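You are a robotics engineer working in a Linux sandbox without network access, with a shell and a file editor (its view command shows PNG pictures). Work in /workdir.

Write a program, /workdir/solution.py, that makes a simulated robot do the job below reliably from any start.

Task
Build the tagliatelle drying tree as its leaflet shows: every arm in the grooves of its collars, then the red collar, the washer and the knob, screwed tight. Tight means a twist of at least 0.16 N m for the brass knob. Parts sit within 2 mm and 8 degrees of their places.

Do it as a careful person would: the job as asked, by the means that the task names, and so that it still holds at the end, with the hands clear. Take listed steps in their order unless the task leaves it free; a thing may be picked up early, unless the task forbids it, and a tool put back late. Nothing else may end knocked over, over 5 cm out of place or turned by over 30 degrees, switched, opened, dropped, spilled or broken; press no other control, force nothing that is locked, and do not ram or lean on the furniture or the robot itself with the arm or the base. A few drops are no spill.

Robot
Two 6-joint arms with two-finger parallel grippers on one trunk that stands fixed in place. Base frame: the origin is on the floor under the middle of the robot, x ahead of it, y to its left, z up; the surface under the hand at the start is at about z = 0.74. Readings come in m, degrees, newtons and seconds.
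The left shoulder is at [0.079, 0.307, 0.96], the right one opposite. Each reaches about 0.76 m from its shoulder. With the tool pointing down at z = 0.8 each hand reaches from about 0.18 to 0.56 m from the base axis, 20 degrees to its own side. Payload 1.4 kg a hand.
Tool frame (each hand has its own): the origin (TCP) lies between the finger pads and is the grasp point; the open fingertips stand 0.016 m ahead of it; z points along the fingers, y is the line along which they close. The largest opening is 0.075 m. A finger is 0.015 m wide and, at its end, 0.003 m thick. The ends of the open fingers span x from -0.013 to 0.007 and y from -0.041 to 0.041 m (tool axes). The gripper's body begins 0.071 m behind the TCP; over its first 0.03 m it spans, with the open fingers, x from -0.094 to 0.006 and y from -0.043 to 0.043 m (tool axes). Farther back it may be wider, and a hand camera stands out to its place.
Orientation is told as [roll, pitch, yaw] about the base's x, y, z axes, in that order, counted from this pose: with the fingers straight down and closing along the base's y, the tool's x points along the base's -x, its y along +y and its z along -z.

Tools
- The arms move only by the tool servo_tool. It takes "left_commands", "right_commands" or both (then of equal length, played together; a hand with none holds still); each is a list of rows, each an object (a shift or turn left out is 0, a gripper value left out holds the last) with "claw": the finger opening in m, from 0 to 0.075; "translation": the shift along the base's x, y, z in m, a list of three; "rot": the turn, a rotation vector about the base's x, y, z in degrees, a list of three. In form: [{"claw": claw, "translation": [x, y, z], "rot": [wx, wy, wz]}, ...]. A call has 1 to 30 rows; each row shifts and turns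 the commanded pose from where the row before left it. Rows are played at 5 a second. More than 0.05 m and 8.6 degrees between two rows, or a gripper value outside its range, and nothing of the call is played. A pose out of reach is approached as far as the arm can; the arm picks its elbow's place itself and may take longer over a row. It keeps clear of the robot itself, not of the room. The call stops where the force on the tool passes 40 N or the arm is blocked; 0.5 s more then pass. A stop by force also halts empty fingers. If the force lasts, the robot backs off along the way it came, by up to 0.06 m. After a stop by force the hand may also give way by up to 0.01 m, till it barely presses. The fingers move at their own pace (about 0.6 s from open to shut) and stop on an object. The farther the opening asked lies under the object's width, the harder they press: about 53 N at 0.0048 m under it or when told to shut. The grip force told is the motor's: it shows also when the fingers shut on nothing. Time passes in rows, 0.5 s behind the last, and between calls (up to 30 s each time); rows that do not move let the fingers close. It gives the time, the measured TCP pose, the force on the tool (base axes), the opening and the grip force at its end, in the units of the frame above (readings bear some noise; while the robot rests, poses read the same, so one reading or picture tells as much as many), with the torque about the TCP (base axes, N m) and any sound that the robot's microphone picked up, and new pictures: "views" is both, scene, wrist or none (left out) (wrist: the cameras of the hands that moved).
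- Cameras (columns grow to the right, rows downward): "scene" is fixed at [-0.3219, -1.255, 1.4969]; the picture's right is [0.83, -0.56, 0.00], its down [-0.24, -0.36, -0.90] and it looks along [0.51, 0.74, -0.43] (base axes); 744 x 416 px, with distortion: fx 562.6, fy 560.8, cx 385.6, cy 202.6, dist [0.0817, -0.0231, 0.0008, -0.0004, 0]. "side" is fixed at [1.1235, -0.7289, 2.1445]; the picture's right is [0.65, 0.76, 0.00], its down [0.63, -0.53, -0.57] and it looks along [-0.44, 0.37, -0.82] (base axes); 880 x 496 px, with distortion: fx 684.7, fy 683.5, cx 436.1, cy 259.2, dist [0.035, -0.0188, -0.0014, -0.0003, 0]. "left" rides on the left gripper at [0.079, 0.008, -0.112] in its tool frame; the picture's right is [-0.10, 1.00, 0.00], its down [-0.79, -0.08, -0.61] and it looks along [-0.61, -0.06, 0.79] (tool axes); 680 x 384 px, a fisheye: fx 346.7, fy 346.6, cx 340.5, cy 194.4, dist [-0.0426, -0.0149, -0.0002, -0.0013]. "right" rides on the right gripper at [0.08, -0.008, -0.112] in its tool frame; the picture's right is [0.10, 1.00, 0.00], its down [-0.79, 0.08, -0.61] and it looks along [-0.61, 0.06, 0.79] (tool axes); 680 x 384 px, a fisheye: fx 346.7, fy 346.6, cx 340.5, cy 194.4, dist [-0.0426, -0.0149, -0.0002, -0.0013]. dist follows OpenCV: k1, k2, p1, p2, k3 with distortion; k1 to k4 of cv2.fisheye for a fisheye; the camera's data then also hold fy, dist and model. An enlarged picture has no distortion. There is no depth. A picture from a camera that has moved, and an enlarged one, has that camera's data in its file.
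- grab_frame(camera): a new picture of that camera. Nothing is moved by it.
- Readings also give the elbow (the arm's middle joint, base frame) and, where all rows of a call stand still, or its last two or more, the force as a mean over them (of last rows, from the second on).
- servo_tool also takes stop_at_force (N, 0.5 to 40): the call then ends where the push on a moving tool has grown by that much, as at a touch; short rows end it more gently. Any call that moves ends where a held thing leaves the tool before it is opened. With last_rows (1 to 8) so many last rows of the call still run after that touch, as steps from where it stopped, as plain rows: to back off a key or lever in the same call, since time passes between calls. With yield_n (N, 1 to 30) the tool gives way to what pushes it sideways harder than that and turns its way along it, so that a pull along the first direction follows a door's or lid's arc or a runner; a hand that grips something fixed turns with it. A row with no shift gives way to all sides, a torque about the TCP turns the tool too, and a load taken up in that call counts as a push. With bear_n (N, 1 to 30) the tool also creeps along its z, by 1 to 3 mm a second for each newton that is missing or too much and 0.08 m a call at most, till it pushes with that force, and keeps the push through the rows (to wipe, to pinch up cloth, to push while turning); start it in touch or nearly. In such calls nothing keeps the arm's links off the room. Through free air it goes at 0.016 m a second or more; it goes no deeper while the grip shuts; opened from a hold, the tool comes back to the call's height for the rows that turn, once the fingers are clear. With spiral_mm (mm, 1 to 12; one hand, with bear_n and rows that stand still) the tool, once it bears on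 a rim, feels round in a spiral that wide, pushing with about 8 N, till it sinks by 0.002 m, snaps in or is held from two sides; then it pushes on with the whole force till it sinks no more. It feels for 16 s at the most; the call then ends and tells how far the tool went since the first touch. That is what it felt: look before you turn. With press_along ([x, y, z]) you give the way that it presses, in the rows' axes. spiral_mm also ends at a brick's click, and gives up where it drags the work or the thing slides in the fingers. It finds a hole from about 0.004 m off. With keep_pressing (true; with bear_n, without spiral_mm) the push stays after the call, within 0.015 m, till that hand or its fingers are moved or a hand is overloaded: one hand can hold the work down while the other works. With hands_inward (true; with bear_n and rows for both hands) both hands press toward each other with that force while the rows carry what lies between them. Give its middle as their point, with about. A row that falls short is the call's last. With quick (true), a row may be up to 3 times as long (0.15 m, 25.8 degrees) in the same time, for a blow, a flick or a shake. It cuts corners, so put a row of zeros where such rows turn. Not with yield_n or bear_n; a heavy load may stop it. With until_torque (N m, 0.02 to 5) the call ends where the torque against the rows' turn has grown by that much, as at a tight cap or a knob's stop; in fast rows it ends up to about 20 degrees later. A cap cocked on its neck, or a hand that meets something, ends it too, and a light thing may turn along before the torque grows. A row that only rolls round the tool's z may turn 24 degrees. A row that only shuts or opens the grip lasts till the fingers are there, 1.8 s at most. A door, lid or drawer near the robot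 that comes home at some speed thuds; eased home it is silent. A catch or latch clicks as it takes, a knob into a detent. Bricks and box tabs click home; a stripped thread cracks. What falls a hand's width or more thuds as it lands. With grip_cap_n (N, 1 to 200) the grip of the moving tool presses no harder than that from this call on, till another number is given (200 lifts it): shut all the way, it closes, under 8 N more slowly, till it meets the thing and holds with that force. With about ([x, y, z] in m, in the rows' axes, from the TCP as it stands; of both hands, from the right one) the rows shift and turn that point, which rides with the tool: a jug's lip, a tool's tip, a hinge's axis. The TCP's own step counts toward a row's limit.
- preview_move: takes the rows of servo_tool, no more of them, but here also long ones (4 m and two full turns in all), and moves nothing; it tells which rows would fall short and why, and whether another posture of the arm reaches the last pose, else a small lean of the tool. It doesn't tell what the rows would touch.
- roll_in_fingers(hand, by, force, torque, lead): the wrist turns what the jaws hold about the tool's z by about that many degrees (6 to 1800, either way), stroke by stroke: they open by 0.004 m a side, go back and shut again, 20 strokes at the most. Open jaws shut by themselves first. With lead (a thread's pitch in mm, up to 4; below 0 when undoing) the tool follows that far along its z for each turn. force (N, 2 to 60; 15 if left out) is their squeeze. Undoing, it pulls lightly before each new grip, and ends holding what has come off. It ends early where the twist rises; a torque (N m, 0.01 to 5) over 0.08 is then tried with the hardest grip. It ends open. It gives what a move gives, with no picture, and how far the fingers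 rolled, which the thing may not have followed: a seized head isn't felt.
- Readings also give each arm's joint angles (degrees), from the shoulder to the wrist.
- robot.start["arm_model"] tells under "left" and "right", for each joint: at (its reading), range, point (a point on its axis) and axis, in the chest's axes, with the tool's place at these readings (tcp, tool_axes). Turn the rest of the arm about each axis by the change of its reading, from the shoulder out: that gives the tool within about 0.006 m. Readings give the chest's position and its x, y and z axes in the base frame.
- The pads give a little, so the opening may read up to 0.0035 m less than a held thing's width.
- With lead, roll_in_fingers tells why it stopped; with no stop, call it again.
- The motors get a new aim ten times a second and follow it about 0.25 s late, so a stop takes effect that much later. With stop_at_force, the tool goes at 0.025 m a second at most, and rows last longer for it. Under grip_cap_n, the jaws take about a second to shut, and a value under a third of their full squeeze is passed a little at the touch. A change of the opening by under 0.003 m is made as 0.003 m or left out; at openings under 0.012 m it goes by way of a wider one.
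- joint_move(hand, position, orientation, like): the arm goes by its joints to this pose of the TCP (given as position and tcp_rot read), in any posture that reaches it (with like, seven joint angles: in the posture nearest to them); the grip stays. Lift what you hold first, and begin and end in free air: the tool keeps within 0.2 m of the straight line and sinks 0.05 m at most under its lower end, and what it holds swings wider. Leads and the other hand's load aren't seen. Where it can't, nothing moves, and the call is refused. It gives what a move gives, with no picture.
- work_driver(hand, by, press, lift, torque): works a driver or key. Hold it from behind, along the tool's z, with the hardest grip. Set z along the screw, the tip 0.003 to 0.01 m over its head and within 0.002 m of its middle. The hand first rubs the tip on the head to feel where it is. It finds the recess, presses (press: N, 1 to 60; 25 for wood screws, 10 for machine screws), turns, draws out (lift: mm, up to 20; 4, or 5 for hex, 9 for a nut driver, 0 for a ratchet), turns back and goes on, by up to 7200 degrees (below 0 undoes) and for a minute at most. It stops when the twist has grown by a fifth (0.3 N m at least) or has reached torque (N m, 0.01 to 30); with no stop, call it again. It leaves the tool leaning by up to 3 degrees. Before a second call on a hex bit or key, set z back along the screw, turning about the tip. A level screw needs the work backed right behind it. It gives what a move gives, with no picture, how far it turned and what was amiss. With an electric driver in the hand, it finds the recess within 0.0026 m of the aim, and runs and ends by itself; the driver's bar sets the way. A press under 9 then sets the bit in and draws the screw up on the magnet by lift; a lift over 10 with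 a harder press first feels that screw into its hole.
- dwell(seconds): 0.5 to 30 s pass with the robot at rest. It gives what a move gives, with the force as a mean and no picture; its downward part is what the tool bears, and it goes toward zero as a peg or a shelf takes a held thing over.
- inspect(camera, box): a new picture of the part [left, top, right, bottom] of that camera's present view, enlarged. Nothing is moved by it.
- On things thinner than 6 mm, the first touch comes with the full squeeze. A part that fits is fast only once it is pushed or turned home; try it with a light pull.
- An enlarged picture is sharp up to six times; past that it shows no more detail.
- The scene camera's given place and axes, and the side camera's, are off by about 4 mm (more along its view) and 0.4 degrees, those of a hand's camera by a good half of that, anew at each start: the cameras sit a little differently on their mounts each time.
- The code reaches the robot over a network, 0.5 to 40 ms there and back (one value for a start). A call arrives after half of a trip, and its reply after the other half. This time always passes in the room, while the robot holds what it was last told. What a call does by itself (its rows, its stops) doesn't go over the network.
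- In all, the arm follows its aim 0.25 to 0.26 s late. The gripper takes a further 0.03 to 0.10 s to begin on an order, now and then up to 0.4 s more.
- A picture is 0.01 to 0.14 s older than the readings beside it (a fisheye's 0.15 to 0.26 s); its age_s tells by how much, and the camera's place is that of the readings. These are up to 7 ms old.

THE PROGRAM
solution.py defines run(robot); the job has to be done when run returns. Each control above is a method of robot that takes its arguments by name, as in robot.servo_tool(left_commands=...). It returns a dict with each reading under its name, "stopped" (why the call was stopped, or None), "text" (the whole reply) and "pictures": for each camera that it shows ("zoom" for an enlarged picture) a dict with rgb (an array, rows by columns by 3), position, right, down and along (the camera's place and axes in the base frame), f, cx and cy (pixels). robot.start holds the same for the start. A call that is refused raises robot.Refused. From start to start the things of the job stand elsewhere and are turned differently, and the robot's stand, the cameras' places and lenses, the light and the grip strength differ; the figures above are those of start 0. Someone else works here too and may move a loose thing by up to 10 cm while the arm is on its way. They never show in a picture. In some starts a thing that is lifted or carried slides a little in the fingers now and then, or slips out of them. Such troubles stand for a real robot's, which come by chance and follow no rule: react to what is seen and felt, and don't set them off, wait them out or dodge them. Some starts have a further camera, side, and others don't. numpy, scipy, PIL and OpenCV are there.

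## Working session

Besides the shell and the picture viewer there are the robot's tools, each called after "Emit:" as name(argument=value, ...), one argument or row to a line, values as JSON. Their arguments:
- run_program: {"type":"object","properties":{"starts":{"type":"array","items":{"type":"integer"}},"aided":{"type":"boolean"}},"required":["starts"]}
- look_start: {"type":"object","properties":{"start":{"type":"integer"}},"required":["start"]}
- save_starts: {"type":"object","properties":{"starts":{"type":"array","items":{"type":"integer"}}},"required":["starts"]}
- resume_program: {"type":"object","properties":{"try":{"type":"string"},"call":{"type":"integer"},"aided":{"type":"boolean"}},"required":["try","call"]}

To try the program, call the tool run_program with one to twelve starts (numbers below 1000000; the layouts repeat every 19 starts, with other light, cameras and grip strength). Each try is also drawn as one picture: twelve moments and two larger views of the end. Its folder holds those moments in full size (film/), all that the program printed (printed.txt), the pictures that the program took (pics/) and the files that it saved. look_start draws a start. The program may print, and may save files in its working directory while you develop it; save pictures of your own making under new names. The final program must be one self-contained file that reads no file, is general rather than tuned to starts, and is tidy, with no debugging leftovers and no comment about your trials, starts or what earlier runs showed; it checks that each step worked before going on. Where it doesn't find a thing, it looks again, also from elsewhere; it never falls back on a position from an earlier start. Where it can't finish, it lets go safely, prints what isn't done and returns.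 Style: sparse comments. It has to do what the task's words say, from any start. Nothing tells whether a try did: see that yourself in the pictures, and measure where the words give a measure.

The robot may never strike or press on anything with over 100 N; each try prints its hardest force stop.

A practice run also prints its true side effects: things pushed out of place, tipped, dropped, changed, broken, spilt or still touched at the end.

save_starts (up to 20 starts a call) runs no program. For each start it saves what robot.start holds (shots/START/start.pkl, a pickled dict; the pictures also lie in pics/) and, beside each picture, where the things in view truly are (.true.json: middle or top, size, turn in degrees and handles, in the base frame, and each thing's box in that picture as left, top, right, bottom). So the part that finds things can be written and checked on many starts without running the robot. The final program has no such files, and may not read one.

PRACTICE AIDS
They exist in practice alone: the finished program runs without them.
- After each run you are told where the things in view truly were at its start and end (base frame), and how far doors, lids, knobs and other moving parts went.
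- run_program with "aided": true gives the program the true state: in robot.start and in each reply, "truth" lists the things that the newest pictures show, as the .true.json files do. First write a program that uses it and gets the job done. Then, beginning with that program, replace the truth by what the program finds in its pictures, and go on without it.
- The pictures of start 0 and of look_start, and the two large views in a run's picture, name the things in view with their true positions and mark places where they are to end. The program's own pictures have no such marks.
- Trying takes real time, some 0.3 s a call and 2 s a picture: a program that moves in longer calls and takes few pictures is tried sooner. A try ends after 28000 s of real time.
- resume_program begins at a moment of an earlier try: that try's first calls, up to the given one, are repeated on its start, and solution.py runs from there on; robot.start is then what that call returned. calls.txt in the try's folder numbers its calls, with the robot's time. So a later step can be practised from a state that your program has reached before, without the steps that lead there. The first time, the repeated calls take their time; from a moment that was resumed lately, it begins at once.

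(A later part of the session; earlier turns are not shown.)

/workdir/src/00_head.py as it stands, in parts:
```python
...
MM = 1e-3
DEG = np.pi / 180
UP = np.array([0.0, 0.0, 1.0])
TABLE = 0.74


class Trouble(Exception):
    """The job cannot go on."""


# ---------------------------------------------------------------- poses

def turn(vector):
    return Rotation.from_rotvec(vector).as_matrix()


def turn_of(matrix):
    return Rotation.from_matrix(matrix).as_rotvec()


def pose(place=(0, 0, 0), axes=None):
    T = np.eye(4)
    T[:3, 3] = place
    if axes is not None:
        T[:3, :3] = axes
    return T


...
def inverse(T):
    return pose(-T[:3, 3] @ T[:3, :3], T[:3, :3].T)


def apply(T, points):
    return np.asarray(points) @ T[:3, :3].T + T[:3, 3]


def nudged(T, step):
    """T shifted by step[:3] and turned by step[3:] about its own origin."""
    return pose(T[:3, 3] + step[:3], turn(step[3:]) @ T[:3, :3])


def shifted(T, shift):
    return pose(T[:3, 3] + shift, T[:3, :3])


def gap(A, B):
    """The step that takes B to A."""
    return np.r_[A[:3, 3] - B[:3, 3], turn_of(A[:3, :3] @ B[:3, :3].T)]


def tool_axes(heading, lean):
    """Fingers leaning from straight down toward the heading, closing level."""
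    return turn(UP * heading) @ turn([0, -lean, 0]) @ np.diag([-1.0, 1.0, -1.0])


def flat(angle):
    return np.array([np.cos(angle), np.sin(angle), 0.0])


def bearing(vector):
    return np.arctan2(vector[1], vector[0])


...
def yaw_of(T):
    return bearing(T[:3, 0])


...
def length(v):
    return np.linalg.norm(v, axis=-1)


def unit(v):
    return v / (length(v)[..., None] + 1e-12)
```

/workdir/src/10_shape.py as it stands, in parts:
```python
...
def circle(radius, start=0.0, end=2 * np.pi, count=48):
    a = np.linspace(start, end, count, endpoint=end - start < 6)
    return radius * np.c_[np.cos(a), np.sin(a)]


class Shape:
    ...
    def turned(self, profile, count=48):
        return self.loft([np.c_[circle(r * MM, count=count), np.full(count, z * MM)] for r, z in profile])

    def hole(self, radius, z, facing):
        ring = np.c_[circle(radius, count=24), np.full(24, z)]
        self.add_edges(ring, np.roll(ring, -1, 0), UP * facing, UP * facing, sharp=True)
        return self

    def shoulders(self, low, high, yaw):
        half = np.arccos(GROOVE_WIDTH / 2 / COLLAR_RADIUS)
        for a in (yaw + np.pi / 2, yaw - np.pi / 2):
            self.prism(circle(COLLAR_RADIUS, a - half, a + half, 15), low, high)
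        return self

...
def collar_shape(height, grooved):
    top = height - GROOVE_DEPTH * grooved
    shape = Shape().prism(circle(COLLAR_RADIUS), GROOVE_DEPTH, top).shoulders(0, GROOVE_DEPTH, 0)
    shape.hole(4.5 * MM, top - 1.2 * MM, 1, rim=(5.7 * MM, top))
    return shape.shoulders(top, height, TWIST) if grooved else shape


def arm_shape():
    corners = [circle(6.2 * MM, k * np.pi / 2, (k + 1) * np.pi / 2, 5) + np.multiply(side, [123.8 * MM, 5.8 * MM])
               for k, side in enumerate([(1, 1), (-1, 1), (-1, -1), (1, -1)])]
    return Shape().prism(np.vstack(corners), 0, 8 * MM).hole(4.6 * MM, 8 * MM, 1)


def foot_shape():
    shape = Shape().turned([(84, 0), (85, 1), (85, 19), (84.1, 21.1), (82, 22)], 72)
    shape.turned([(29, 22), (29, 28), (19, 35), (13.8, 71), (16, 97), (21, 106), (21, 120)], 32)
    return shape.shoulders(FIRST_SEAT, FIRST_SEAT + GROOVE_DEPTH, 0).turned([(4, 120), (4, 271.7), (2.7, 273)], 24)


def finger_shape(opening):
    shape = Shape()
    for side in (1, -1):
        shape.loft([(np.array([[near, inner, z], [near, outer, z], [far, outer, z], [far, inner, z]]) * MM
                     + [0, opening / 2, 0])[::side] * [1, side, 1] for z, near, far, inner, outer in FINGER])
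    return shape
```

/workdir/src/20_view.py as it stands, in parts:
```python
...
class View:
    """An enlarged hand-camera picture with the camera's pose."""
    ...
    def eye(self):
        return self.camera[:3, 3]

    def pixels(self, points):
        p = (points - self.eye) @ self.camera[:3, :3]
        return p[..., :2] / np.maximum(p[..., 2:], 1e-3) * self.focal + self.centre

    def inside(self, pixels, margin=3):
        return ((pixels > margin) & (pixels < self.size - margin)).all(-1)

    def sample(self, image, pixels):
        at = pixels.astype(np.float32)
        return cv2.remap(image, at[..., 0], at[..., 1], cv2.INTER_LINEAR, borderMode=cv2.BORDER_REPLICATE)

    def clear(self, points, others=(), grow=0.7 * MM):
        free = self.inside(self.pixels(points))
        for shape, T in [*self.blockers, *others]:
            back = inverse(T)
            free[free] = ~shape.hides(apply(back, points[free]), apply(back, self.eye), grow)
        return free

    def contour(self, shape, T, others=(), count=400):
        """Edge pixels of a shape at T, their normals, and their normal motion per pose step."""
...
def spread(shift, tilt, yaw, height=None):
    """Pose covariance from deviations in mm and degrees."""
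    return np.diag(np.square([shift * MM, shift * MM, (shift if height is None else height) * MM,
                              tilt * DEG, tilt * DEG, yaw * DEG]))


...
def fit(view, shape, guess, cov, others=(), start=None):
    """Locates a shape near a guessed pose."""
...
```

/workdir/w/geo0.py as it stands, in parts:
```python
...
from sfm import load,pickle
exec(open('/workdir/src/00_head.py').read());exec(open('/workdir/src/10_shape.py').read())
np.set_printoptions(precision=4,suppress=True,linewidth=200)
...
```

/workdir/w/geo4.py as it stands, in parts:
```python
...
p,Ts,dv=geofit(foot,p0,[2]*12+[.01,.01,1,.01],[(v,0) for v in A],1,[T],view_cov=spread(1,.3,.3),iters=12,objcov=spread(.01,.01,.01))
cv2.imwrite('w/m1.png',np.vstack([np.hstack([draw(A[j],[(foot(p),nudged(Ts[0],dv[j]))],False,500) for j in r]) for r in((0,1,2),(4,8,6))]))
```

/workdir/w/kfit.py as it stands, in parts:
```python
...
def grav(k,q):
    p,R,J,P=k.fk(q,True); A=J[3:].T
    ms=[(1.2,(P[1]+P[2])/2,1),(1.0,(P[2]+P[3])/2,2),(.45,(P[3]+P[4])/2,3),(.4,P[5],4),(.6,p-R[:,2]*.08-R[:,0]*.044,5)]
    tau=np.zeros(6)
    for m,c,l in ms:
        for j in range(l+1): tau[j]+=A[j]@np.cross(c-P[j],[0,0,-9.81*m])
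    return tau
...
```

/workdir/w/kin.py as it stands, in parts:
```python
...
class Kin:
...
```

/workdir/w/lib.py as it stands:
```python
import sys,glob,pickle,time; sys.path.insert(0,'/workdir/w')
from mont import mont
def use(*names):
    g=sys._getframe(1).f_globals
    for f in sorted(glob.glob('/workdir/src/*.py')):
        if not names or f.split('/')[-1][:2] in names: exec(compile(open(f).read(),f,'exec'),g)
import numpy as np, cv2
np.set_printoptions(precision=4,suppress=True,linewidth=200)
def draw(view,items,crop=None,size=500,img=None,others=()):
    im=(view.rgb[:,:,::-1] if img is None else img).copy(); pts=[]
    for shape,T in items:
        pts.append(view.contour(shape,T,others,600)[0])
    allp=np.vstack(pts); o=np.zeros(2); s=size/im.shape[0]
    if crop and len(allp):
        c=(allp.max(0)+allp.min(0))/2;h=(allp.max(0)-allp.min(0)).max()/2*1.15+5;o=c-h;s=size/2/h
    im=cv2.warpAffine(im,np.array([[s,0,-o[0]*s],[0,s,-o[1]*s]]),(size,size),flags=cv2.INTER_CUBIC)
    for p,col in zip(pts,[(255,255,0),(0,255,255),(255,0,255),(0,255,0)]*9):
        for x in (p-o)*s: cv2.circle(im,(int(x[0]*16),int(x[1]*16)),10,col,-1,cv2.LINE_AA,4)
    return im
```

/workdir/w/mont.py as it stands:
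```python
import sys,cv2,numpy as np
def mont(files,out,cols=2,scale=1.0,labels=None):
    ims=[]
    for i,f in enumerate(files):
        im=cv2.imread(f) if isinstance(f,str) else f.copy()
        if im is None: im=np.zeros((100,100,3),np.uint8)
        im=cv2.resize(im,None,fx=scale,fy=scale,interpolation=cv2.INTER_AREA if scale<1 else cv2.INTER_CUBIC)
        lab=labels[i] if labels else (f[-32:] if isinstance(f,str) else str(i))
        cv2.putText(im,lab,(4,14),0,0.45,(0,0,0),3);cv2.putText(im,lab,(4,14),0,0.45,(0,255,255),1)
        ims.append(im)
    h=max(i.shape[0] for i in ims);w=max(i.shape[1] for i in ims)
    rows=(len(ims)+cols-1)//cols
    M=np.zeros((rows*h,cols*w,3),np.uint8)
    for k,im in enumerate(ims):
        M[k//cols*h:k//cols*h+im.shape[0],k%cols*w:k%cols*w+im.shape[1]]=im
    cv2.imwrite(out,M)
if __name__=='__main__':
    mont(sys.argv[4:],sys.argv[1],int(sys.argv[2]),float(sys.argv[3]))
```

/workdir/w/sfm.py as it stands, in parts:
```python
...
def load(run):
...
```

View /workdir/w/m1.png

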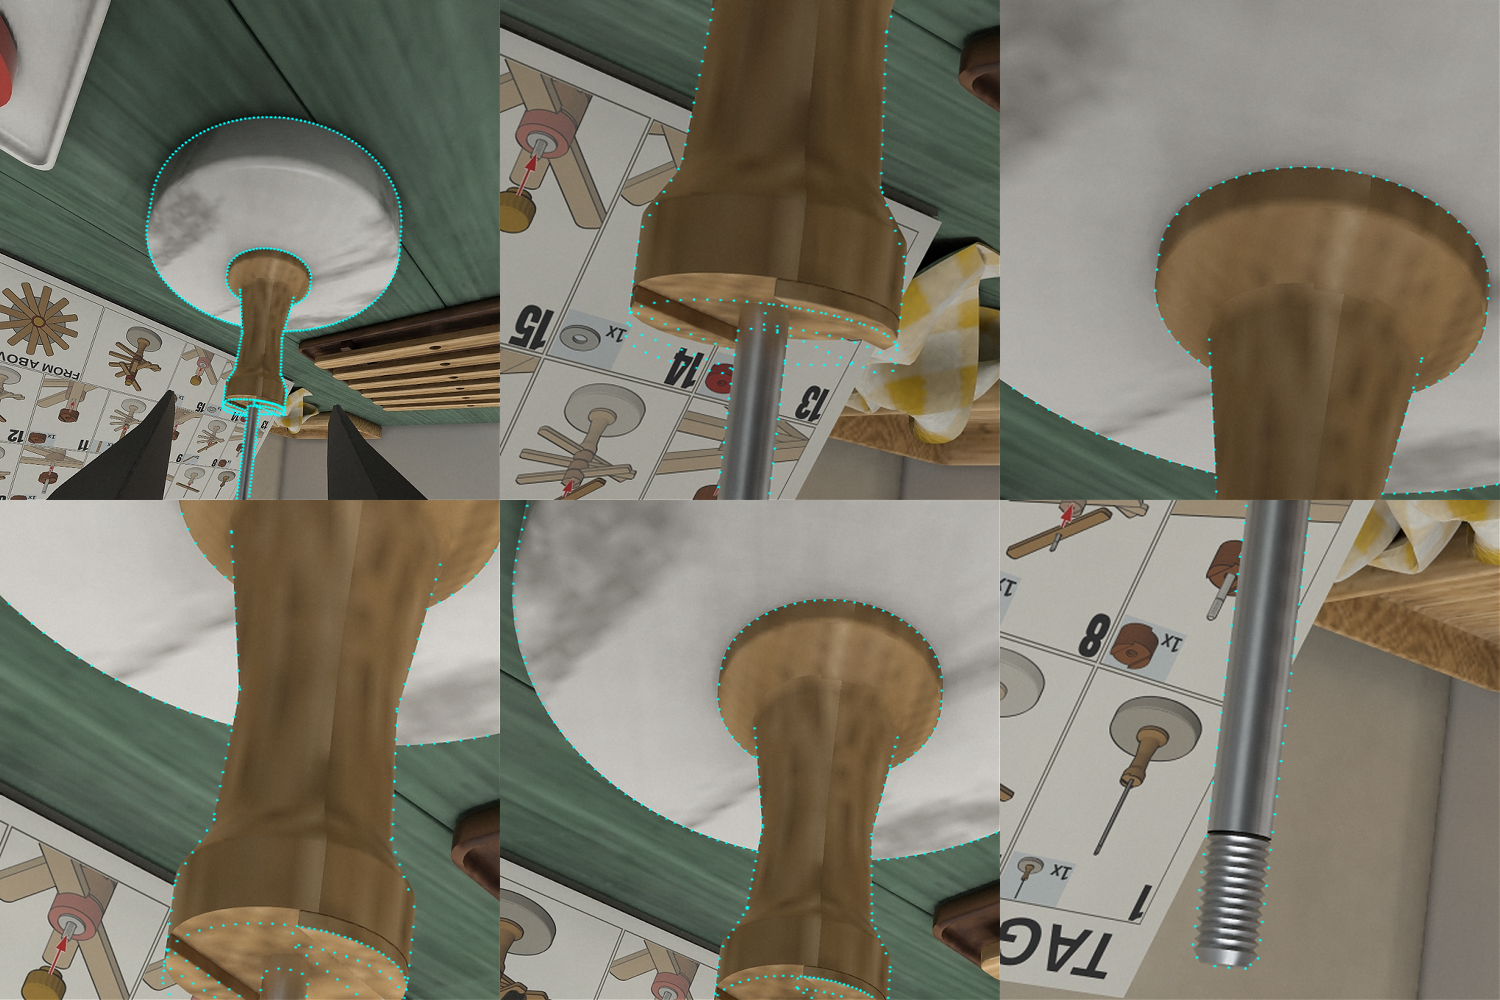

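```bash
cd /workdir; sed -i 's/^p0=.*/p0=[23,3,30,28,19,35,14,67,16,93,103,115.,21,4,1,3]/' w/geo4.py; sed -i "s/^cv2.imwrite/for rep in range(2):\n    for j,v in enumerate(A): v.camera=Ts[0]@inverse(nudged(Ts[0],dv[j]))@v.camera\n    p,Ts,dv=geofit(foot,p,[2]*12+[.01,.01,1,.01],[(v,0) for v in A],1,[T],view_cov=spread(1,.3,.3),iters=8,objcov=spread(.01,.01,.01))\ncv2.imwrite/" w/geo4.py; python3 w/geo4.py
```

```text
428.6 0.8589653858623744 [-0.0078  0.0023 -0.0053  0.0154  0.058   0.0044]
428.6 0.862157158078422 [-0.0101  0.0024 -0.0048  0.0138  0.0602 -0.006 ]
428.6 0.857987245806589 [-0.014   0.0034 -0.0054  0.0129  0.0613 -0.0014]
321.2 0.8203686374132987 [-0.0068  0.0087 -0.0049  0.0145  0.057   0.0124]
321.2 0.8402236828750708 [-0.0092  0.0051  0.0031  0.0202  0.0486  0.0026]
params [ 23.04   3.44  29.93  28.91  19.3   35.14  14.05  67.05  15.98  94.72 103.27 115.08  21.     4.     0.1    2.99] +- [0.31 0.25 0.06 0.3  0.34 1.96 0.05 0.47 0.07 0.37 0.33 0.29 0.01 0.01 0.37 0.01] support 0.8
    [0.48  0.004 0.74 ] 76.0 0.0
params [ 23.09   3.46  29.93  28.96  19.3   35.22  14.05  67.09  15.97  94.72 103.33 115.13  21.     3.99   0.03   2.98] +- [0.31 0.25 0.06 0.31 0.34 1.96 0.05 0.47 0.07 0.37 0.33 0.29 0.01 0.01 0.37 0.01] support 0.8
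    [0.48  0.004 0.74 ] 76.0 0.0
params [ 23.08   3.48  29.93  28.95  19.27  35.36  14.05  67.17  15.98  94.75 103.31 115.13  21.01   3.99   0.02   2.97] +- [0.31 0.25 0.06 0.31 0.34 1.96 0.05 0.47 0.08 0.37 0.33 0.29 0.01 0.01 0.37 0.01] support 0.81
    [0.48  0.004 0.74 ] 76.0 0.0
```

View /workdir/w/m1.png

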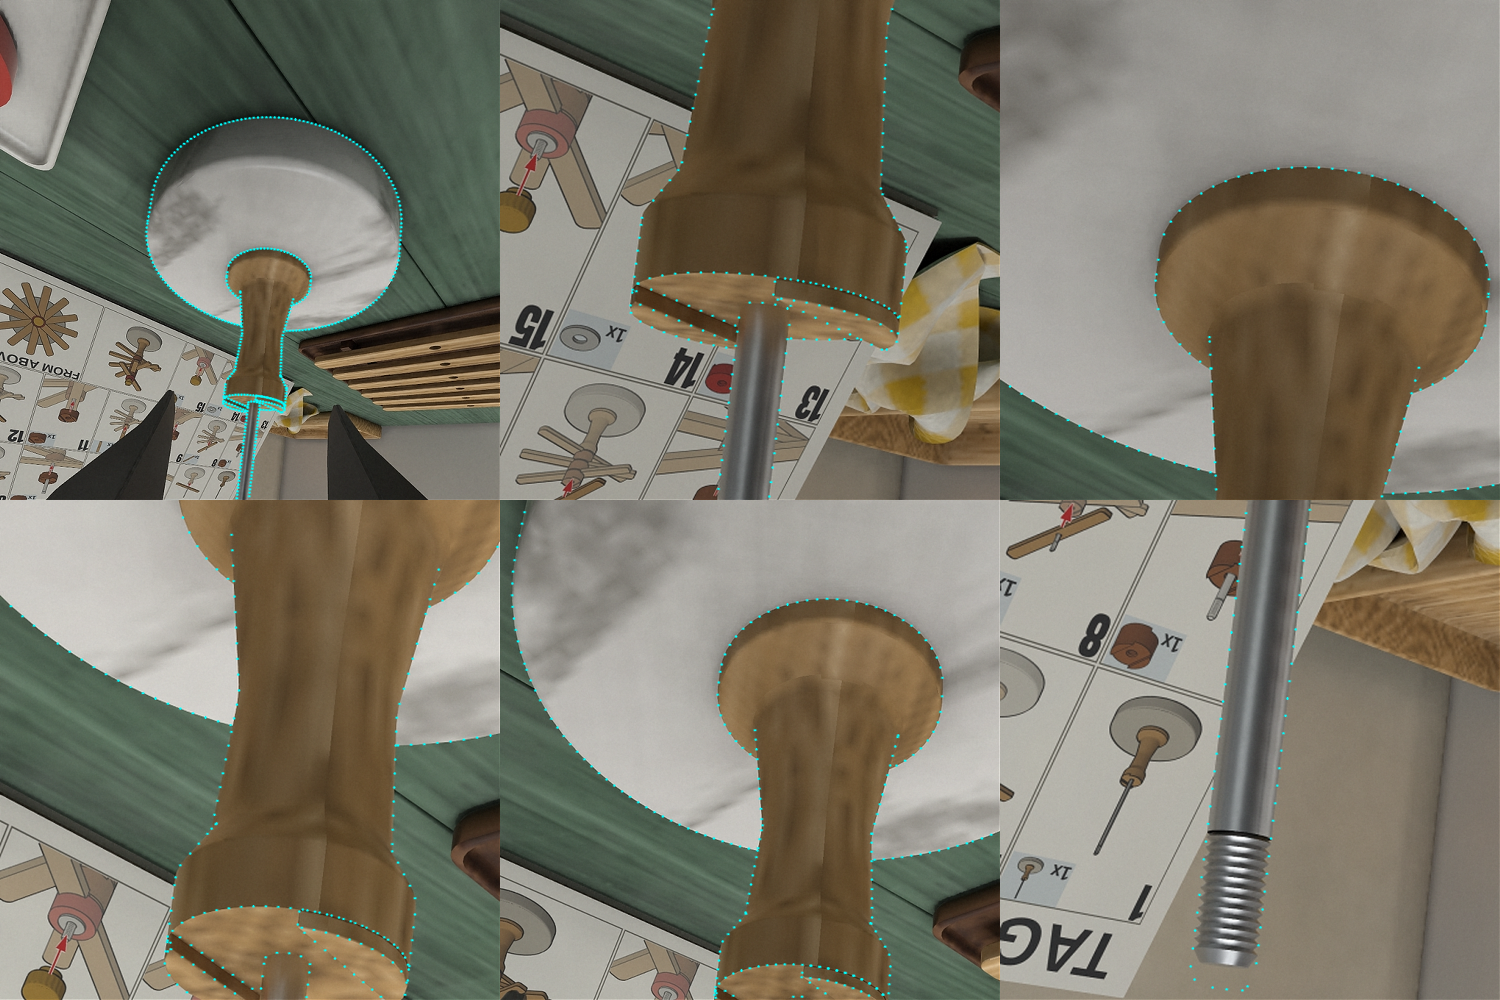

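```bash
cd /workdir; python3 - <<'EOF'
s=open('src/00_head.py').read()
s=s.replace('''TABLE = 0.74
''','''TABLE = 0.74

FOOT_RADIUS = 85 * MM
FIRST_SEAT = 116.5 * MM
ROD_TIP = 273 * MM
COLLAR_RADIUS = 21 * MM
GROOVE_WIDTH = 25 * MM
GROOVE_DEPTH = 3 * MM
TWIST = 30 * DEG
# Finger sections in mm: z, x on the camera's side, x on the far side, inner and outer face.
FINGER = [(-55, 6.3, -72.7, 5.0, 25.4), (-11.2, 5.8, -28.3, 0.6, 7.6), (15, 6.0, -6.4, 0.0, 2.75)]
''')
open('src/00_head.py','w').write(s)
s=open('src/10_shape.py').read()
s=s.replace('''    shape.hole(4.5 * MM, top - 1.2 * MM, 1, rim=(5.7 * MM, top))
''','''    shape.hole(5.7 * MM, top)
''').replace("hole(4.6 * MM, 8 * MM, 1)","hole(4.6 * MM, 8 * MM)")
s=s.replace("def hole(self, radius, z, facing):","def hole(self, radius, z, facing=1):")
s=s.replace('''[(84, 0), (85, 1), (85, 19), (84.1, 21.1), (82, 22)], 72)
    shape.turned([(29, 22), (29, 28), (19, 35), (13.8, 71), (16, 97), (21, 106), (21, 120)], 32)''','''[(85, 0), (85, 19.5), (84, 22), (81.5, 23)], 72)
    shape.turned([(30, 23), (30, 29), (19.3, 35.5), (14, 68), (16, 96), (21, 104.6), (21, FIRST_SEAT / MM)], 32)''').replace("[(4, 120), (4, 271.7), (2.7, 273)]","[(4, FIRST_SEAT / MM), (4, 271.7), (2.7, 273)]")
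open('src/10_shape.py','w').write(s)
EOF
cat > src/30_arm.py <<'EOF'
# ---------------------------------------------------------------- arms

JOINTS = [0, 1, 3, 4, 5, 6]
DEAD_BAND = np.array([0.35, 1.0, 0.75, 0.6, 0.55, 0.6]) * DEG
BACKLASH = np.array([0.11, 0.04, 0.02, 0.02, 0.11, 0.08]) * DEG
# What the readings miss: base shift, base tilt, joint offsets, sag per N m, camera shift and turn.
ERROR_MEAN = np.r_[np.zeros(5), np.zeros(6), np.array([0, 0.03, 0, 0.35, 0.6, 0]) * DEG, np.zeros(6)]
ERROR_SPREAD = np.r_[[15 * MM] * 3, [1 * DEG] * 2, np.array([0.5, 0.7, 0.5, 3, 3, 3]) * DEG,
                     np.array([0.01, 0.03, 0.06, 0.12, 0.25, 0.01]) * DEG, [0.5 * MM] * 3, [0.2 * DEG] * 3]


class Chain:
    """An arm's kinematics, as read by the motors and as calibrated."""

    def __init__(self, model, chest):
        self.home = np.radians(model["at"])[JOINTS]
        self.low, self.high = np.radians(model["range"])[JOINTS].T + np.array([[2.5], [-2.5]]) * DEG
        self.points = np.array(model["point"])[JOINTS] + chest
        self.axes = unit(np.array(model["axis"])[JOINTS])
        self.tool = pose(np.add(model["tcp"], chest), turn(turn_of(np.transpose(model["tool_axes"]))))
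        self.error = ERROR_MEAN.copy()

    def links(self, q):
        R, t, axes, points = np.eye(3), np.zeros(3), [], []
        for axis, point, step in zip(self.axes, self.points, turn(self.axes * (q - self.home)[:, None])):
            axes.append(R @ axis)
            points.append(R @ point + t)
            R = R @ step
            t = points[-1] - R @ point
        return pose(t, R) @ self.tool, np.array(axes), np.array(points)

    def nominal(self, q):
        return self.links(q)[0]

    def jacobian(self, q):
        T, axes, points = self.links(q)
        return np.vstack([np.cross(axes, T[:3, 3] - points).T, axes.T])

    def weight_torques(self, q):
        T, axes, p = self.links(q)
        masses = np.array([0, 1.2, 1.0, 0.45, 0.4, 0.6])
        centres = np.vstack([(p[:4] + p[1:5]) / 2, p[5], apply(T, [-0.044, 0, -0.08])])
        moment = np.cumsum((masses[:, None] * centres)[::-1], 0)[::-1] - np.cumsum(masses[::-1])[::-1, None] * p
        return (axes * np.cross(moment, -9.81 * UP)).sum(1)

    def true(self, q, error=None):
        e = self.error if error is None else error
        T = shifted(self.nominal(q + e[5:11] + e[11:17] * self.weight_torques(q)), -self.points[0])
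        return pose(self.points[0] + e[:3], turn([e[3], e[4], 0])) @ T

    def solve(self, T, q=None):
        """Joint angles that truly give T, or None."""
        if q is None:
            q = np.array([bearing(T[:3, 3] - self.points[0]), 0.6, 1.6, 0.3, 1.57, 0])
        scale = np.array([1, 1, 1, 0.2, 0.2, 0.2])
        for _ in range(25):
            miss = gap(T, self.true(q)) * scale
            if length(miss) < 0.02 * MM:
                return q
            J = self.jacobian(q) * scale[:, None]
            step = np.linalg.solve(J.T @ J + 2e-5 * np.eye(6), J.T @ miss)
            q = np.clip(q + step * min(1, 0.4 / np.abs(step).max()), self.low, self.high)
        return None


class Hand:
    """One arm with its gripper and camera. Its commands make up for the joints' friction."""

    def __init__(self, robot, side):
        self.robot, self.side = robot, side
        self.chain = Chain(robot.start["arm_model"][side], np.array(robot.start["chest position"]))
        self.shoulder = self.chain.points[0]
        self.read(robot.start)
        self.lens = robot.start["pictures"][side]
        axes = np.transpose([self.lens[name] for name in ("right", "down", "along")])
        self.mount = inverse(self.reading) @ pose(self.lens["position"], turn(turn_of(axes)))
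        self.aim, self.goal = self.reading, self.q
        self.way = np.zeros(6)
        self.lag = np.array([-DEAD_BAND, DEAD_BAND])
        self.held = None

    def read(self, reply):
        value = lambda name: np.array(reply[f"{self.side}_{name}"], float)
        axes = Rotation.from_euler("xyz", value("tcp_rot"), degrees=True).as_matrix() @ tool_axes(0, 0)
        self.reading = pose(value("position"), axes)
        self.opening, self.force = float(value("opening")), value("force")
        q = np.radians(value("joint angles"))[JOINTS]
        weight = np.array([8, 8, 8, 0.8, 0.8, 0.8])
        J = self.chain.jacobian(q) * weight[:, None]
        self.q = q + np.linalg.solve(J.T @ J + np.eye(6), J.T @ (weight * gap(self.reading, self.chain.nominal(q))))

    @property
    def joints(self):
        return self.q - BACKLASH * self.way

    @property
    def tool(self):
        return self.chain.true(self.joints)

    def camera(self, tool, error=None):
        return tool @ nudged(self.mount, (self.chain.error if error is None else error)[17:])

    def radial(self, place):
        return bearing(place - self.shoulder)

    def play(self, rows, **options):
        for k in range(0, len(rows), 30):
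            reply = self.robot.servo_tool(**{self.side + "_commands": rows[k:k + 30]}, **options)
            self.read(reply)
            if reply["stopped"]:
                self.aim, self.goal = self.reading, self.q
                break
        return reply

    def rows_to(self, aim):
        step, self.aim = gap(aim, self.aim), aim
        count = int(max(length(step[:3]) / 0.048, length(step[3:]) / (8.3 * DEG))) + 1
        return [{"translation": (step[:3] / count).tolist(), "rot": np.degrees(step[3:] / count).tolist()}
                for _ in range(count)]

    def follow(self, path, rest=0, claw=None, free=True, **options):
        """Plays joint targets, one a row. A joint with next to no way to go is left inside its dead band."""
        path = np.array(path)
        anchor, rows = self.joints, []
        driven = np.abs(path - anchor).max(0) > 0.1 * DEG
        for q in path:
            away = driven & (np.abs(q - anchor) > 0.1 * DEG)
            self.way, anchor = np.where(away, np.sign(q - anchor), self.way), np.where(away, q, anchor)
            self.goal = np.where(driven, q + BACKLASH * self.way, self.q)
            lag = self.lag.mean(0) + np.diff(self.lag, axis=0)[0] / 2 * self.way * driven
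            rows += self.rows_to(self.chain.nominal(self.goal + lag))
        if claw is not None:
            rows[0]["claw"] = float(claw)
        reply = self.play(rows + [{"translation": [0, 0, 0]}] * rest, **options)
        if free and rest and not reply["stopped"]:
            short = np.clip(self.goal - self.q, -DEAD_BAND, DEAD_BAND) * driven
            self.lag[(self.way > 0).astype(int), np.arange(6)] += 0.6 * short
        return reply

    def path(self, poses):
        path, q = [], self.joints
        for T in poses:
            q = self.chain.solve(T, q)
            if q is None:
                raise Trouble(f"the {self.side} hand cannot reach {T[:3, 3].round(3)}")
            path.append(q)
        return path

    def move(self, *targets, speed=0.18, **options):
        """Goes in straight lines through the targets, easing out of the first row and into the last."""
        poses, T = [], self.tool
        for target in targets:
            step = gap(target, T)
            count = int(max(length(step[:3]), 0.3 * length(step[3:])) / (0.2 * speed)) + 1
            poses += [nudged(T, step * k / count) for k in range(1, count + 1)]
            T = target
        path = self.path(poses)
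        if length(step[:3]) / count > 0.008:
            path.insert(-1, 0.75 * path[-1] + 0.25 * (path[-2] if len(path) > 1 else self.joints))
        return self.follow(path, **options)

    def settle(self, target, shift=0.6 * MM, angle=0.6 * DEG, tries=5):
        goal = self.path([target])
        for _ in range(tries):
            miss = gap(target, self.tool)
            if length(miss[:3] * [1, 1, 0.5]) < shift and length(miss[3:]) < angle:
                return True
            self.follow(goal, rest=2)
        return False

    def fingers(self, opening, force=None):
        cap = {} if force is None else {"grip_cap_n": force}
        return self.play([{"claw": float(opening)}], **cap)

    def look(self, points=None):
        """An enlarged picture around the points, or a wide one of what lies ahead of the fingers."""
        camera, box = self.camera(self.tool), [140, 0, 540, 60]
        if points is not None:
            p = apply(inverse(camera), points)
            angle = np.arctan2(length(p[:, :2]), p[:, 2])
            radius = self.lens["f"] * angle * np.polyval([*self.lens["dist"][::-1], 1], angle ** 2)
            at = unit(p[:, :2]) * radius[:, None] + [self.lens["cx"], self.lens["cy"]]
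            low = np.clip(at.min(0), [60, 0], [540, 300])
            box = np.r_[low, np.clip(at.max(0), low + 60, [620, 384])].astype(int).tolist()
        picture = self.robot.inspect(camera=self.side, box=box)["pictures"]["zoom"]
        view = View(picture["rgb"], picture["f"], [picture["cx"], picture["cy"]], camera)
        view.joints = self.joints
        view.blockers = [(finger_shape(self.opening), self.tool)]
        return view
EOF
cat > w/t1.py <<'EOF'
from lib import *
use('00','10','20','30')
class Rb: start=pickle.load(open('shots/17/start.pkl','rb'))
h=Hand(Rb,'right');print(h.tool,h.reading,h.chain.weight_torques(h.q))
t=time.time()
for i in range(20): q=h.chain.solve(pose([.5,-.1,1.03],tool_axes(.4,.7)))
print(time.time()-t,np.degrees(q))
from kin import Kin
exec(open('w/kfit.py').read().split('for run')[0].split('from sfm import *')[1])
print(grav(Kin(Rb.start['arm_model']['right'],np.array(Rb.start['chest position'])),q),h.chain.weight_torques(q))
EOF
python3 w/t1.py
```

```text
[[-0.9999 -0.0126 -0.0077  0.3061]
 [-0.0126  0.9999  0.0079 -0.1276]
 [ 0.0076  0.008  -0.9999  0.9727]
 [ 0.      0.      0.      1.    ]] [[-0.9999 -0.0122 -0.0036  0.3061]
 [-0.0122  0.9999  0.0104 -0.1275]
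 [ 0.0035  0.0105 -0.9999  0.9736]
 [ 0.      0.      0.      1.    ]] [0.     6.8675 4.9148 0.0904 0.0069 0.    ]
0.02410149574279785 [24.7425 20.2462 75.3376 43.6966 91.1811  1.4017]
[ 0.      8.5765  5.844   1.0686 -0.0101  0.0001] [ 0.      8.5765  5.844   1.0686 -0.0101  0.0001]
```

```bash
cd /workdir; cat > w/col.py <<'EOF'
import json,cv2,numpy as np,glob
np.set_printoptions(precision=2,suppress=True,linewidth=200)
S={}
ims=[]
for s in range(19):
  for h in('right','left'):
    im=cv2.imread(f'shots/{s}/pics/000_{h}.png')[:,:,::-1].astype(np.float32)
    if h=='right': ims.append(im[:250,120:560,::-1].astype(np.uint8))
    L=np.log(im+4);lum=L.mean(2);a=L[...,0]-L[...,1];b=L[...,1]-L[...,2]
    F=np.dstack([lum,a,b])
    g=(a<-.1)&(lum>3.3);g[220:]=0
    S.setdefault('table',[]).append(np.median(F[g],0));tab=S['table'][-1]
    for t in json.load(open(f'shots/{s}/pics/000_{h}.true.json'))['things']:
        x0,y0,x1,y1=t['box']
        if y1>145 and 'tray' not in t['name'] or y1>200 or x1-x0<8 or 'arm' in t['name'] or 'foot' in t['name']: continue
        w,hh=(x1-x0)//4,(y1-y0)//4
        c=F[y0+hh:y1-hh,x0+w:x1-w].reshape(-1,3)
        S.setdefault(t['name'],[]).append(np.median(c,0)-[tab[0],0,0])
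for k,v in S.items():
    v=np.array(v);print(k,len(v),np.median(v,0),v.min(0),v.max(0))
cv2.imwrite('w/m1.png',cv2.resize(np.vstack([np.hstack((ims+[ims[0]])[k:k+5]) for k in range(0,20,5)]),None,fx=.7,fy=.7,interpolation=cv2.INTER_AREA))
EOF
python3 w/col.py
```

```text
Traceback (most recent call last):
  File "/workdir/w/col.py", line 14, in <module>
    x0,y0,x1,y1=t['box']
                ~^^^^^^^
KeyError: 'box'
```

View /workdir/w/m1.png

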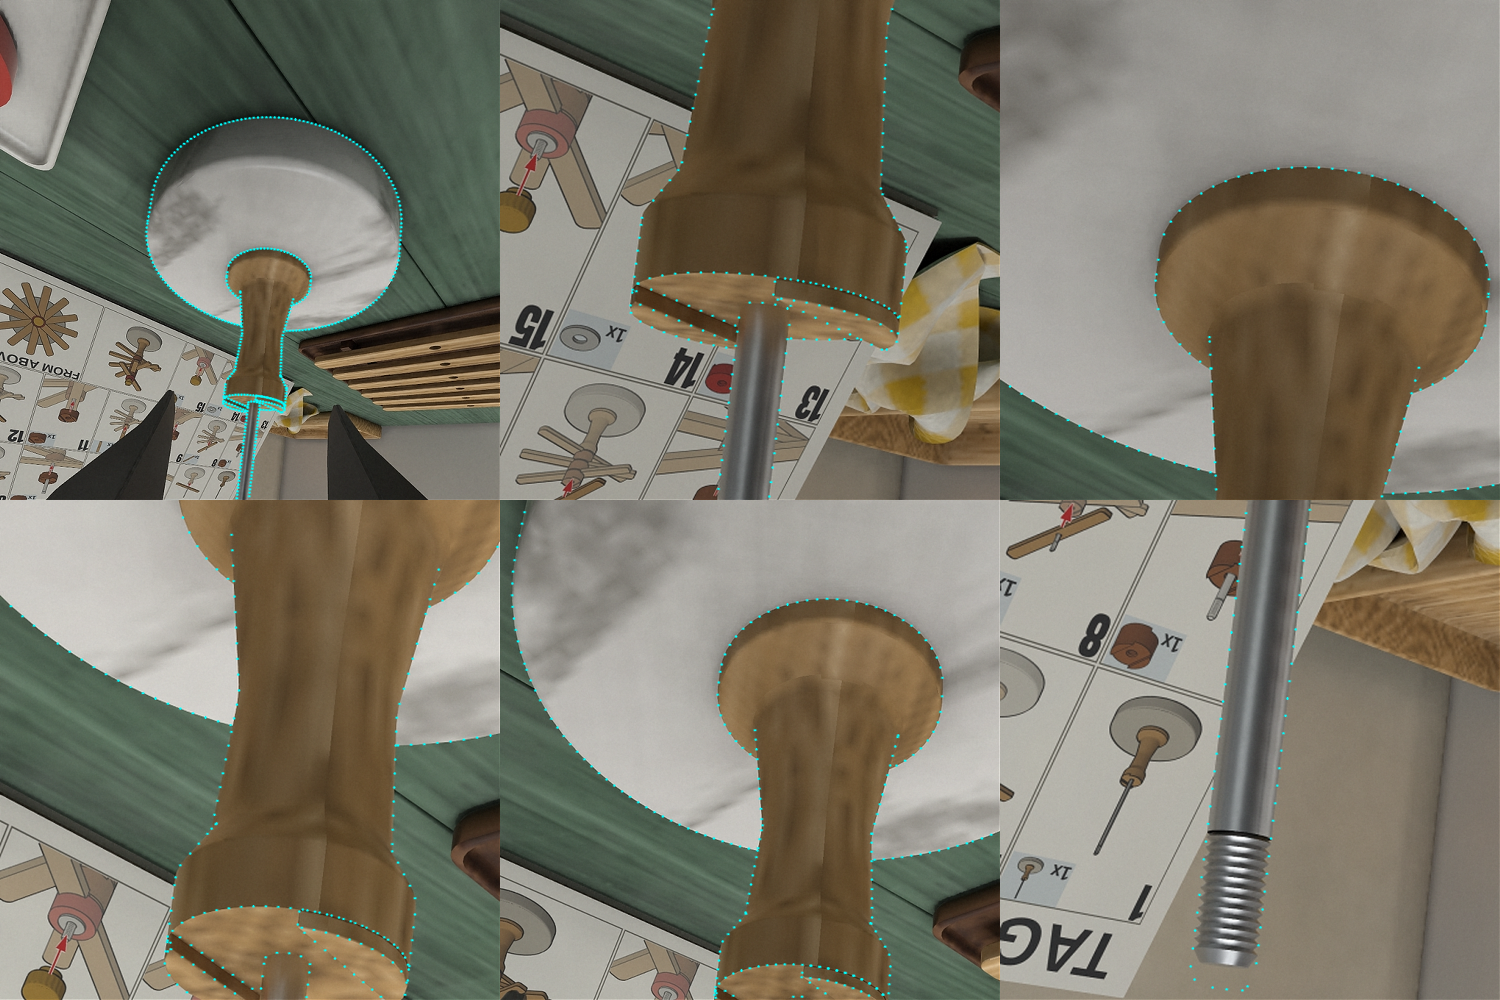

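```bash
cd /workdir; sed -i "s/        x0,y0,x1,y1=t\['box'\]/        x0,y0,x1,y1=t.get('box',[0,0,0,0])/" w/col.py; python3 w/col.py && cp w/m1.png w/m2.png
```

```text
table 38 [ 4.52 -0.15  0.15] [ 3.92 -0.22  0.08] [ 4.84 -0.11  0.45]
grooved collar 8 [0.08 0.35 0.26] [-0.07  0.04  0.01] [1.38 0.41 0.35]
wide washer 4 [ 0.54 -0.01 -0.02] [ 0.33 -0.02 -0.03] [0.65 0.   0.01]
brass knob 5 [0.13 0.19 0.8 ] [-0.1   0.    0.32] [0.66 0.2  0.97]
collar tray 2 [nan nan nan] [nan nan nan] [nan nan nan]
numpy/_core/fromnumeric.py:3860: RuntimeWarning: Mean of empty slice.
  return _methods._mean(a, axis=axis, dtype=dtype,
numpy/_core/_methods.py:136: RuntimeWarning: invalid value encountered in divide
  ret = um.true_divide(
```

View /workdir/w/m2.png

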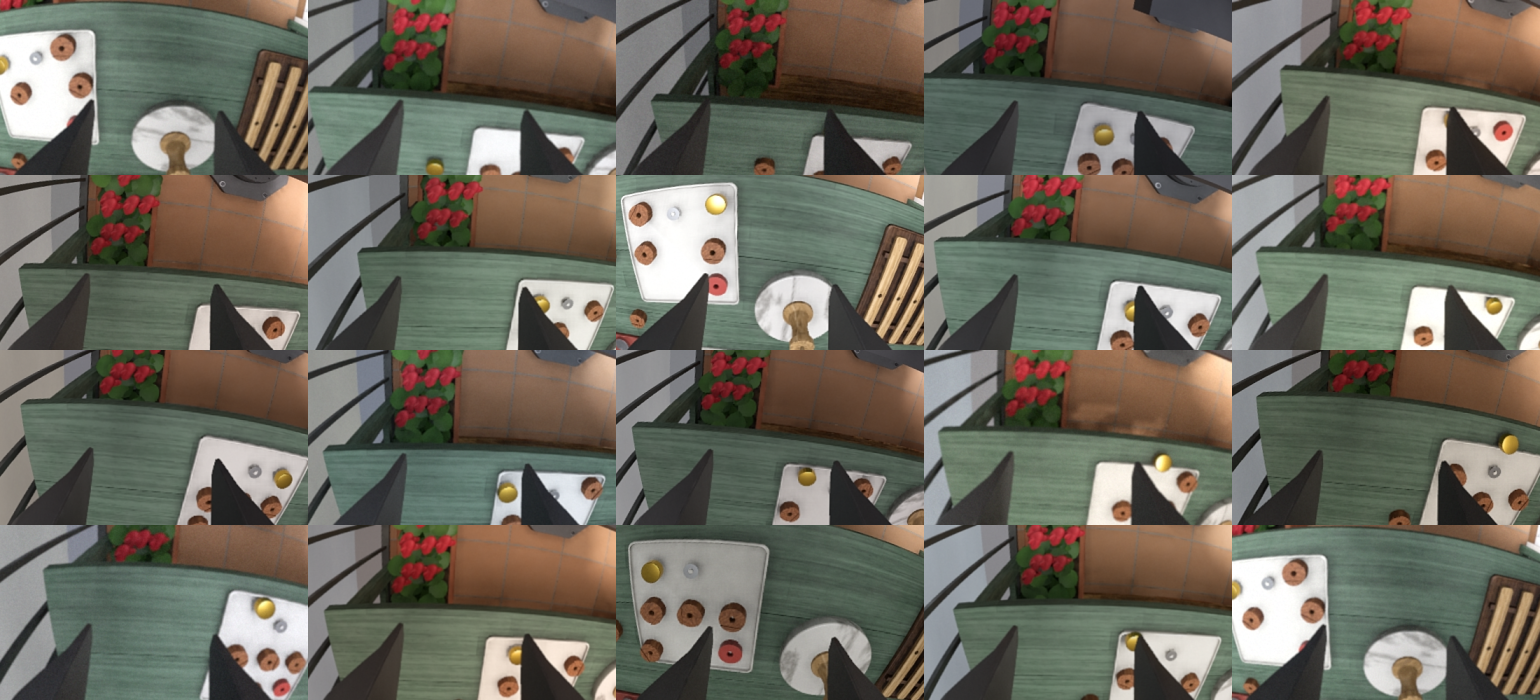

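```bash
cd /workdir; python3 - <<'EOF'
s=open('src/10_shape.py').read()
s=s.replace('''def foot_shape():''','''def foot_shape(grooved):''').replace('''    return shape.shoulders(FIRST_SEAT, FIRST_SEAT + GROOVE_DEPTH, 0).turned([(4, FIRST_SEAT / MM), (4, 271.7), (2.7, 273)], 24)''','''    shape.turned([(4, FIRST_SEAT / MM), (4, 271.7), (2.7, 273)], 24)
    return shape.shoulders(FIRST_SEAT, FIRST_SEAT + GROOVE_DEPTH, 0) if grooved else shape''')
open('src/10_shape.py','w').write(s)
s=open('src/20_view.py').read()
s=s.replace('''    def clear(self''','''    def colours(self):
        """Log brightness about the picture's median, log red over green, log green over blue."""
        r, g, b = np.log(self.tones[..., :3] - 8).transpose(2, 0, 1)
        return g - np.median(g), r - g, g - b

    def clear(self''')
open('src/20_view.py','w').write(s)
EOF
cat > src/40_find.py <<'EOF'
# ---------------------------------------------------------------- finding

def ramp(x, low, high):
    return np.clip((x - low) / (high - low), 0, 1).astype(np.float32)


def ring(radius, z, start=0.0, end=2 * np.pi, count=12):
    return np.c_[circle(radius, start, end, count), np.full(count, z)]


def table_grid(step):
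    x, y = np.meshgrid(np.arange(0.2, 0.85, step), np.arange(-0.7, 0.7, step), indexing="ij")
    return np.dstack([x, y, np.full_like(x, TABLE)])


def coverage(view, image, grid, offsets):
    """For each grid point, the picture's mean value at the offsets from it."""
    total = np.zeros(grid.shape[:2], np.float32)
    for offset in offsets:
        at = view.pixels(grid + offset)
        total += view.sample(image, at) * view.inside(at)
    return total / len(offsets)


def spot_foot(view):
    """The best place for a white disc that carries a wooden post, and its score."""
    light, red, yellow = view.colours()
    white = ramp(light, 0.0, 0.25) * ramp(np.hypot(red, yellow), 0.25, 0.12)
    wood = ramp(red, 0.03, 0.12) * ramp(yellow, 0.12, 0.25)
    grid = table_grid(5 * MM)
    top = np.vstack([ring(r * MM, 23 * MM) for r in (45, 60, 75)])
    post = np.outer(np.linspace(25, 110, 8), UP * MM)
    score = (coverage(view, white, grid, top) * coverage(view, wood, grid, post)
             * (1 - coverage(view, white, grid, ring(105 * MM, 0, np.pi / 2, 1.5 * np.pi))))
    best = np.unravel_index(score.argmax(), score.shape)
    return grid[best], score[best]


def lever(arm):
    """How a pose step at one point shows at a point that lies `arm` from it."""
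    L = np.eye(6)
    L[:3, 3:] = np.cross(arm, np.eye(3))
    return L


def jitter(view, place, shift=0.3, angle=0.06):
    """Covariance of a seen pose that comes from the unsteadiness of the camera's own pose."""
    L = lever(place - view.eye)
    return L @ spread(shift, angle, angle) @ L.T


def softened(info, cov):
    return info @ np.linalg.inv(np.eye(6) + cov @ info)


class Calibration:
    """Estimates an arm's errors together with the foot's place from sightings of the foot."""

    def __init__(self, hand, place):
        self.hand, self.sightings = hand, []
        self.prior = np.r_[ERROR_MEAN, place[:2]]
        self.state = self.prior.copy()
        self.weight = np.diag(np.r_[ERROR_SPREAD, 0.1, 0.1] ** -2.0)
        self.cov = np.linalg.inv(self.weight)

    @property
    def foot(self):
        return pose([*self.state[-2:], TABLE])

    def expected(self, view, state):
        camera = self.hand.camera(self.hand.chain.true(view.joints, state), state[:-2])
        return view.camera @ inverse(camera) @ pose([*state[-2:], TABLE])

    def slopes(self, view):
        T = self.expected(view, self.state)
        return T, np.transpose([gap(self.expected(view, self.state + 1e-5 * e), T) / 1e-5
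                                for e in np.eye(len(self.state))])

    def predict(self, view):
        T, J = self.slopes(view)
        cov = J @ self.cov @ J.T + jitter(view, T[:3, 3], 1.0, 0.2)
        return T, cov

    def add(self, view, seen):
        noise = jitter(view, seen.T[:3, 3]) + spread(0.2, 0.08, 1000)
        self.sightings.append((view, seen.T, softened(seen.info, noise)))
        for _ in range(3):
            H, g = self.weight.copy(), self.weight @ (self.prior - self.state)
            for view, T, info in self.sightings:
                guess, J = self.slopes(view)
                miss = gap(T, guess)
                info = info / (1 + (miss @ info @ miss) / 400 * (_ > 0))
                H += J.T @ info @ J
                g += J.T @ info @ miss
            self.cov = np.linalg.inv(H)
            self.state += self.cov @ g
        self.hand.chain.error = self.state[:-2].copy()

    def misfit(self):
        misses = [(gap(T, self.expected(view, self.state)), info) for view, T, info in self.sightings]
        return np.array([m @ info @ m for m, info in misses])
EOF
cat > w/dev.py <<'EOF'
import pickle,time,os,traceback
np.set_printoptions(precision=2,suppress=True,linewidth=200)
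class Spy:
    def __init__(s,robot): s.r=robot;s.start=robot.start;s.Refused=robot.Refused;s.n=0;s.last=robot.start;s.truth=robot.start.get('truth');s.log=[]
    def __getattr__(s,name):
        f=getattr(s.r,name)
        def g(**k):
            r=f(**k);s.n+=1
            if 'left_position' in r: s.last=r
            if r.get('truth'): s.truth=r['truth']
            s.log.append((s.n,name,k,{a:b for a,b in r.items() if a not in('pictures',)}))
            if r.get('stopped'): print('  [stop',s.n,r['stopped'],']')
            for line in r['text'].split('\n'):
                if 'sound' in line or 'hear' in line or 'micro' in line: print('  [',s.n,line,']')
            return r
        return g
def draw(view,items,crop=None,size=680,others=()):
    im=view.rgb[:,:,::-1].copy(); pts=[]
    for shape,T in items: pts.append(view.contour(shape,T,others,500)[0])
    for p,col in zip(pts,[(255,255,0),(0,255,255),(255,0,255),(0,255,0)]*9):
        for x in p: cv2.circle(im,(int(x[0]*16),int(x[1]*16)),11,col,-1,cv2.LINE_AA,4)
    return im
SPY=[None]
def snap(name,view,items,others=()):
    os.makedirs('dbg',exist_ok=True);cv2.imwrite(f'dbg/{SPY[0].n:04d}_{name}.jpg',draw(view,items,others=others))
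def say(*a): print(SPY[0].n,f"{SPY[0].last['time_s']:.0f}s",*a)
def mmdeg(g): return np.r_[g[:3]*1e3,np.degrees(g[3:])].round(2)
def truth(name=None):
    return [(t['name'].split()[0],t['centre'],t['foot_top_z'][0],t['yaw'],t['tilt']) for t in SPY[0].truth or [] if name is None or name in t['name']]
EOF
cat > w/x1.py <<'EOF'
PLAIN_FOOT=foot_shape(False);FOOT=foot_shape(True)
def fit_fingers(hand,view):
    blockers,view.blockers=view.blockers,[]
    shape,T=blockers[0]
    f=fit(view,shape,T,spread(3,.25,.25));view.blockers=blockers
    return f
def calibrate(hand):
    s=1 if hand.side=='left' else -1
    hand.move(pose([.27,s*.17,1.0],tool_axes(-s*25*DEG,8*DEG)),rest=3)
    view=hand.look(apply(hand.tool,[[0,-.15,.05],[0,.15,.05],[.1,0,.02],[-.03,0,0]]))
    f=fit_fingers(hand,view);say('fingers',f.support,mmdeg(gap(inverse(hand.tool)@f.T,np.eye(4))),view.focal)
    hand.mount=inverse(f.T)@view.camera
    view.camera=hand.camera(hand.tool)
    place,score=spot_foot(view);say('spot',place*1e3,score)
    cal=Calibration(hand,place)
    ray=np.r_[unit(place+UP*.03-view.eye),0,0,0]
    f=fit(view,PLAIN_FOOT,pose(place),spread(5,3.5,.01)+np.outer(ray,ray)*.025**2)
    f=fit(view,PLAIN_FOOT,f.T,spread(3,1,.01)+np.outer(ray,ray)*.008**2)
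    snap('cal',view,[(PLAIN_FOOT,f.T)]);cal.add(view,f);say(f.support,cal.foot[:3,3]*1e3)
    for az,d,z,lean,off in[(0,.15,.93,20,0),(35,.11,.88,35,10),(-35,.11,.88,35,-10),(0,.18,.83,35,0),(-30,.07,.98,35,0),(0,.05,1.03,40,0),(30,.07,.98,35,0),(0,.08,.9,50,0)]:
        c=cal.foot[:3,3];h=hand.radial(c)+az*DEG
        for more in np.arange(0,.2,.02):
            T=pose(c-flat(h)*(d+more)+UP*(z-TABLE),tool_axes(h+off*DEG,lean*DEG))
            if hand.chain.solve(shifted(T,flat(h)*.01)) is not None: break
        hand.move(T,rest=3)
        view=hand.look(np.vstack([c+ring(.09,0),c+UP*.28]))
        guess,cov=cal.predict(view);cov[5,:]=cov[:,5]=0;cov[5,5]=1e-8
        f=fit(view,PLAIN_FOOT,guess,cov*2);snap('cal',view,[(PLAIN_FOOT,f.T)]);cal.add(view,f)
        ff=fit_fingers(hand,view)
        say(f'f{view.focal:.0f} sup {f.support:.2f}',mmdeg(gap(f.T,guess)),cal.foot[:2,3]*1e3,'joint miss',np.degrees(hand.goal-hand.q),'fing',round(ff.support,2),mmdeg(gap(ff.T,view.blockers[0][1]))[:3])
    e=cal.state;say('misfit',cal.misfit(),'\n',e[:3]*1e3,np.degrees(e[3:17]),e[17:20]*1e3,np.degrees(e[20:23]),'\nlag',np.degrees(hand.lag).ravel())
    return cal
def run(robot):
    robot=SPY[0]=Spy(robot)
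    try:
        R,L=Hand(robot,'right'),Hand(robot,'left')
        L.move(pose([.3,.4,.98],tool_axes(0,20*DEG)))
        calibrate(R)
        R.move(shifted(R.tool,-flat(yaw_of(R.tool)+np.pi)*.1),pose([.3,-.4,.98],tool_axes(0,20*DEG)))
        calibrate(L)
    finally: pickle.dump(robot.log,open('log.pkl','wb'))
EOF
cat > w/mk.sh <<'EOF'
#!/bin/bash
cd /workdir; : > solution.py
for f in src/[0-8]*.py w/dev.py "$@"; do cat $f >> solution.py; printf '\n\n' >> solution.py; done
python3 -m py_compile solution.py
EOF
chmod +x w/mk.sh; w/mk.sh w/x1.py
```

```text
(no output)
```

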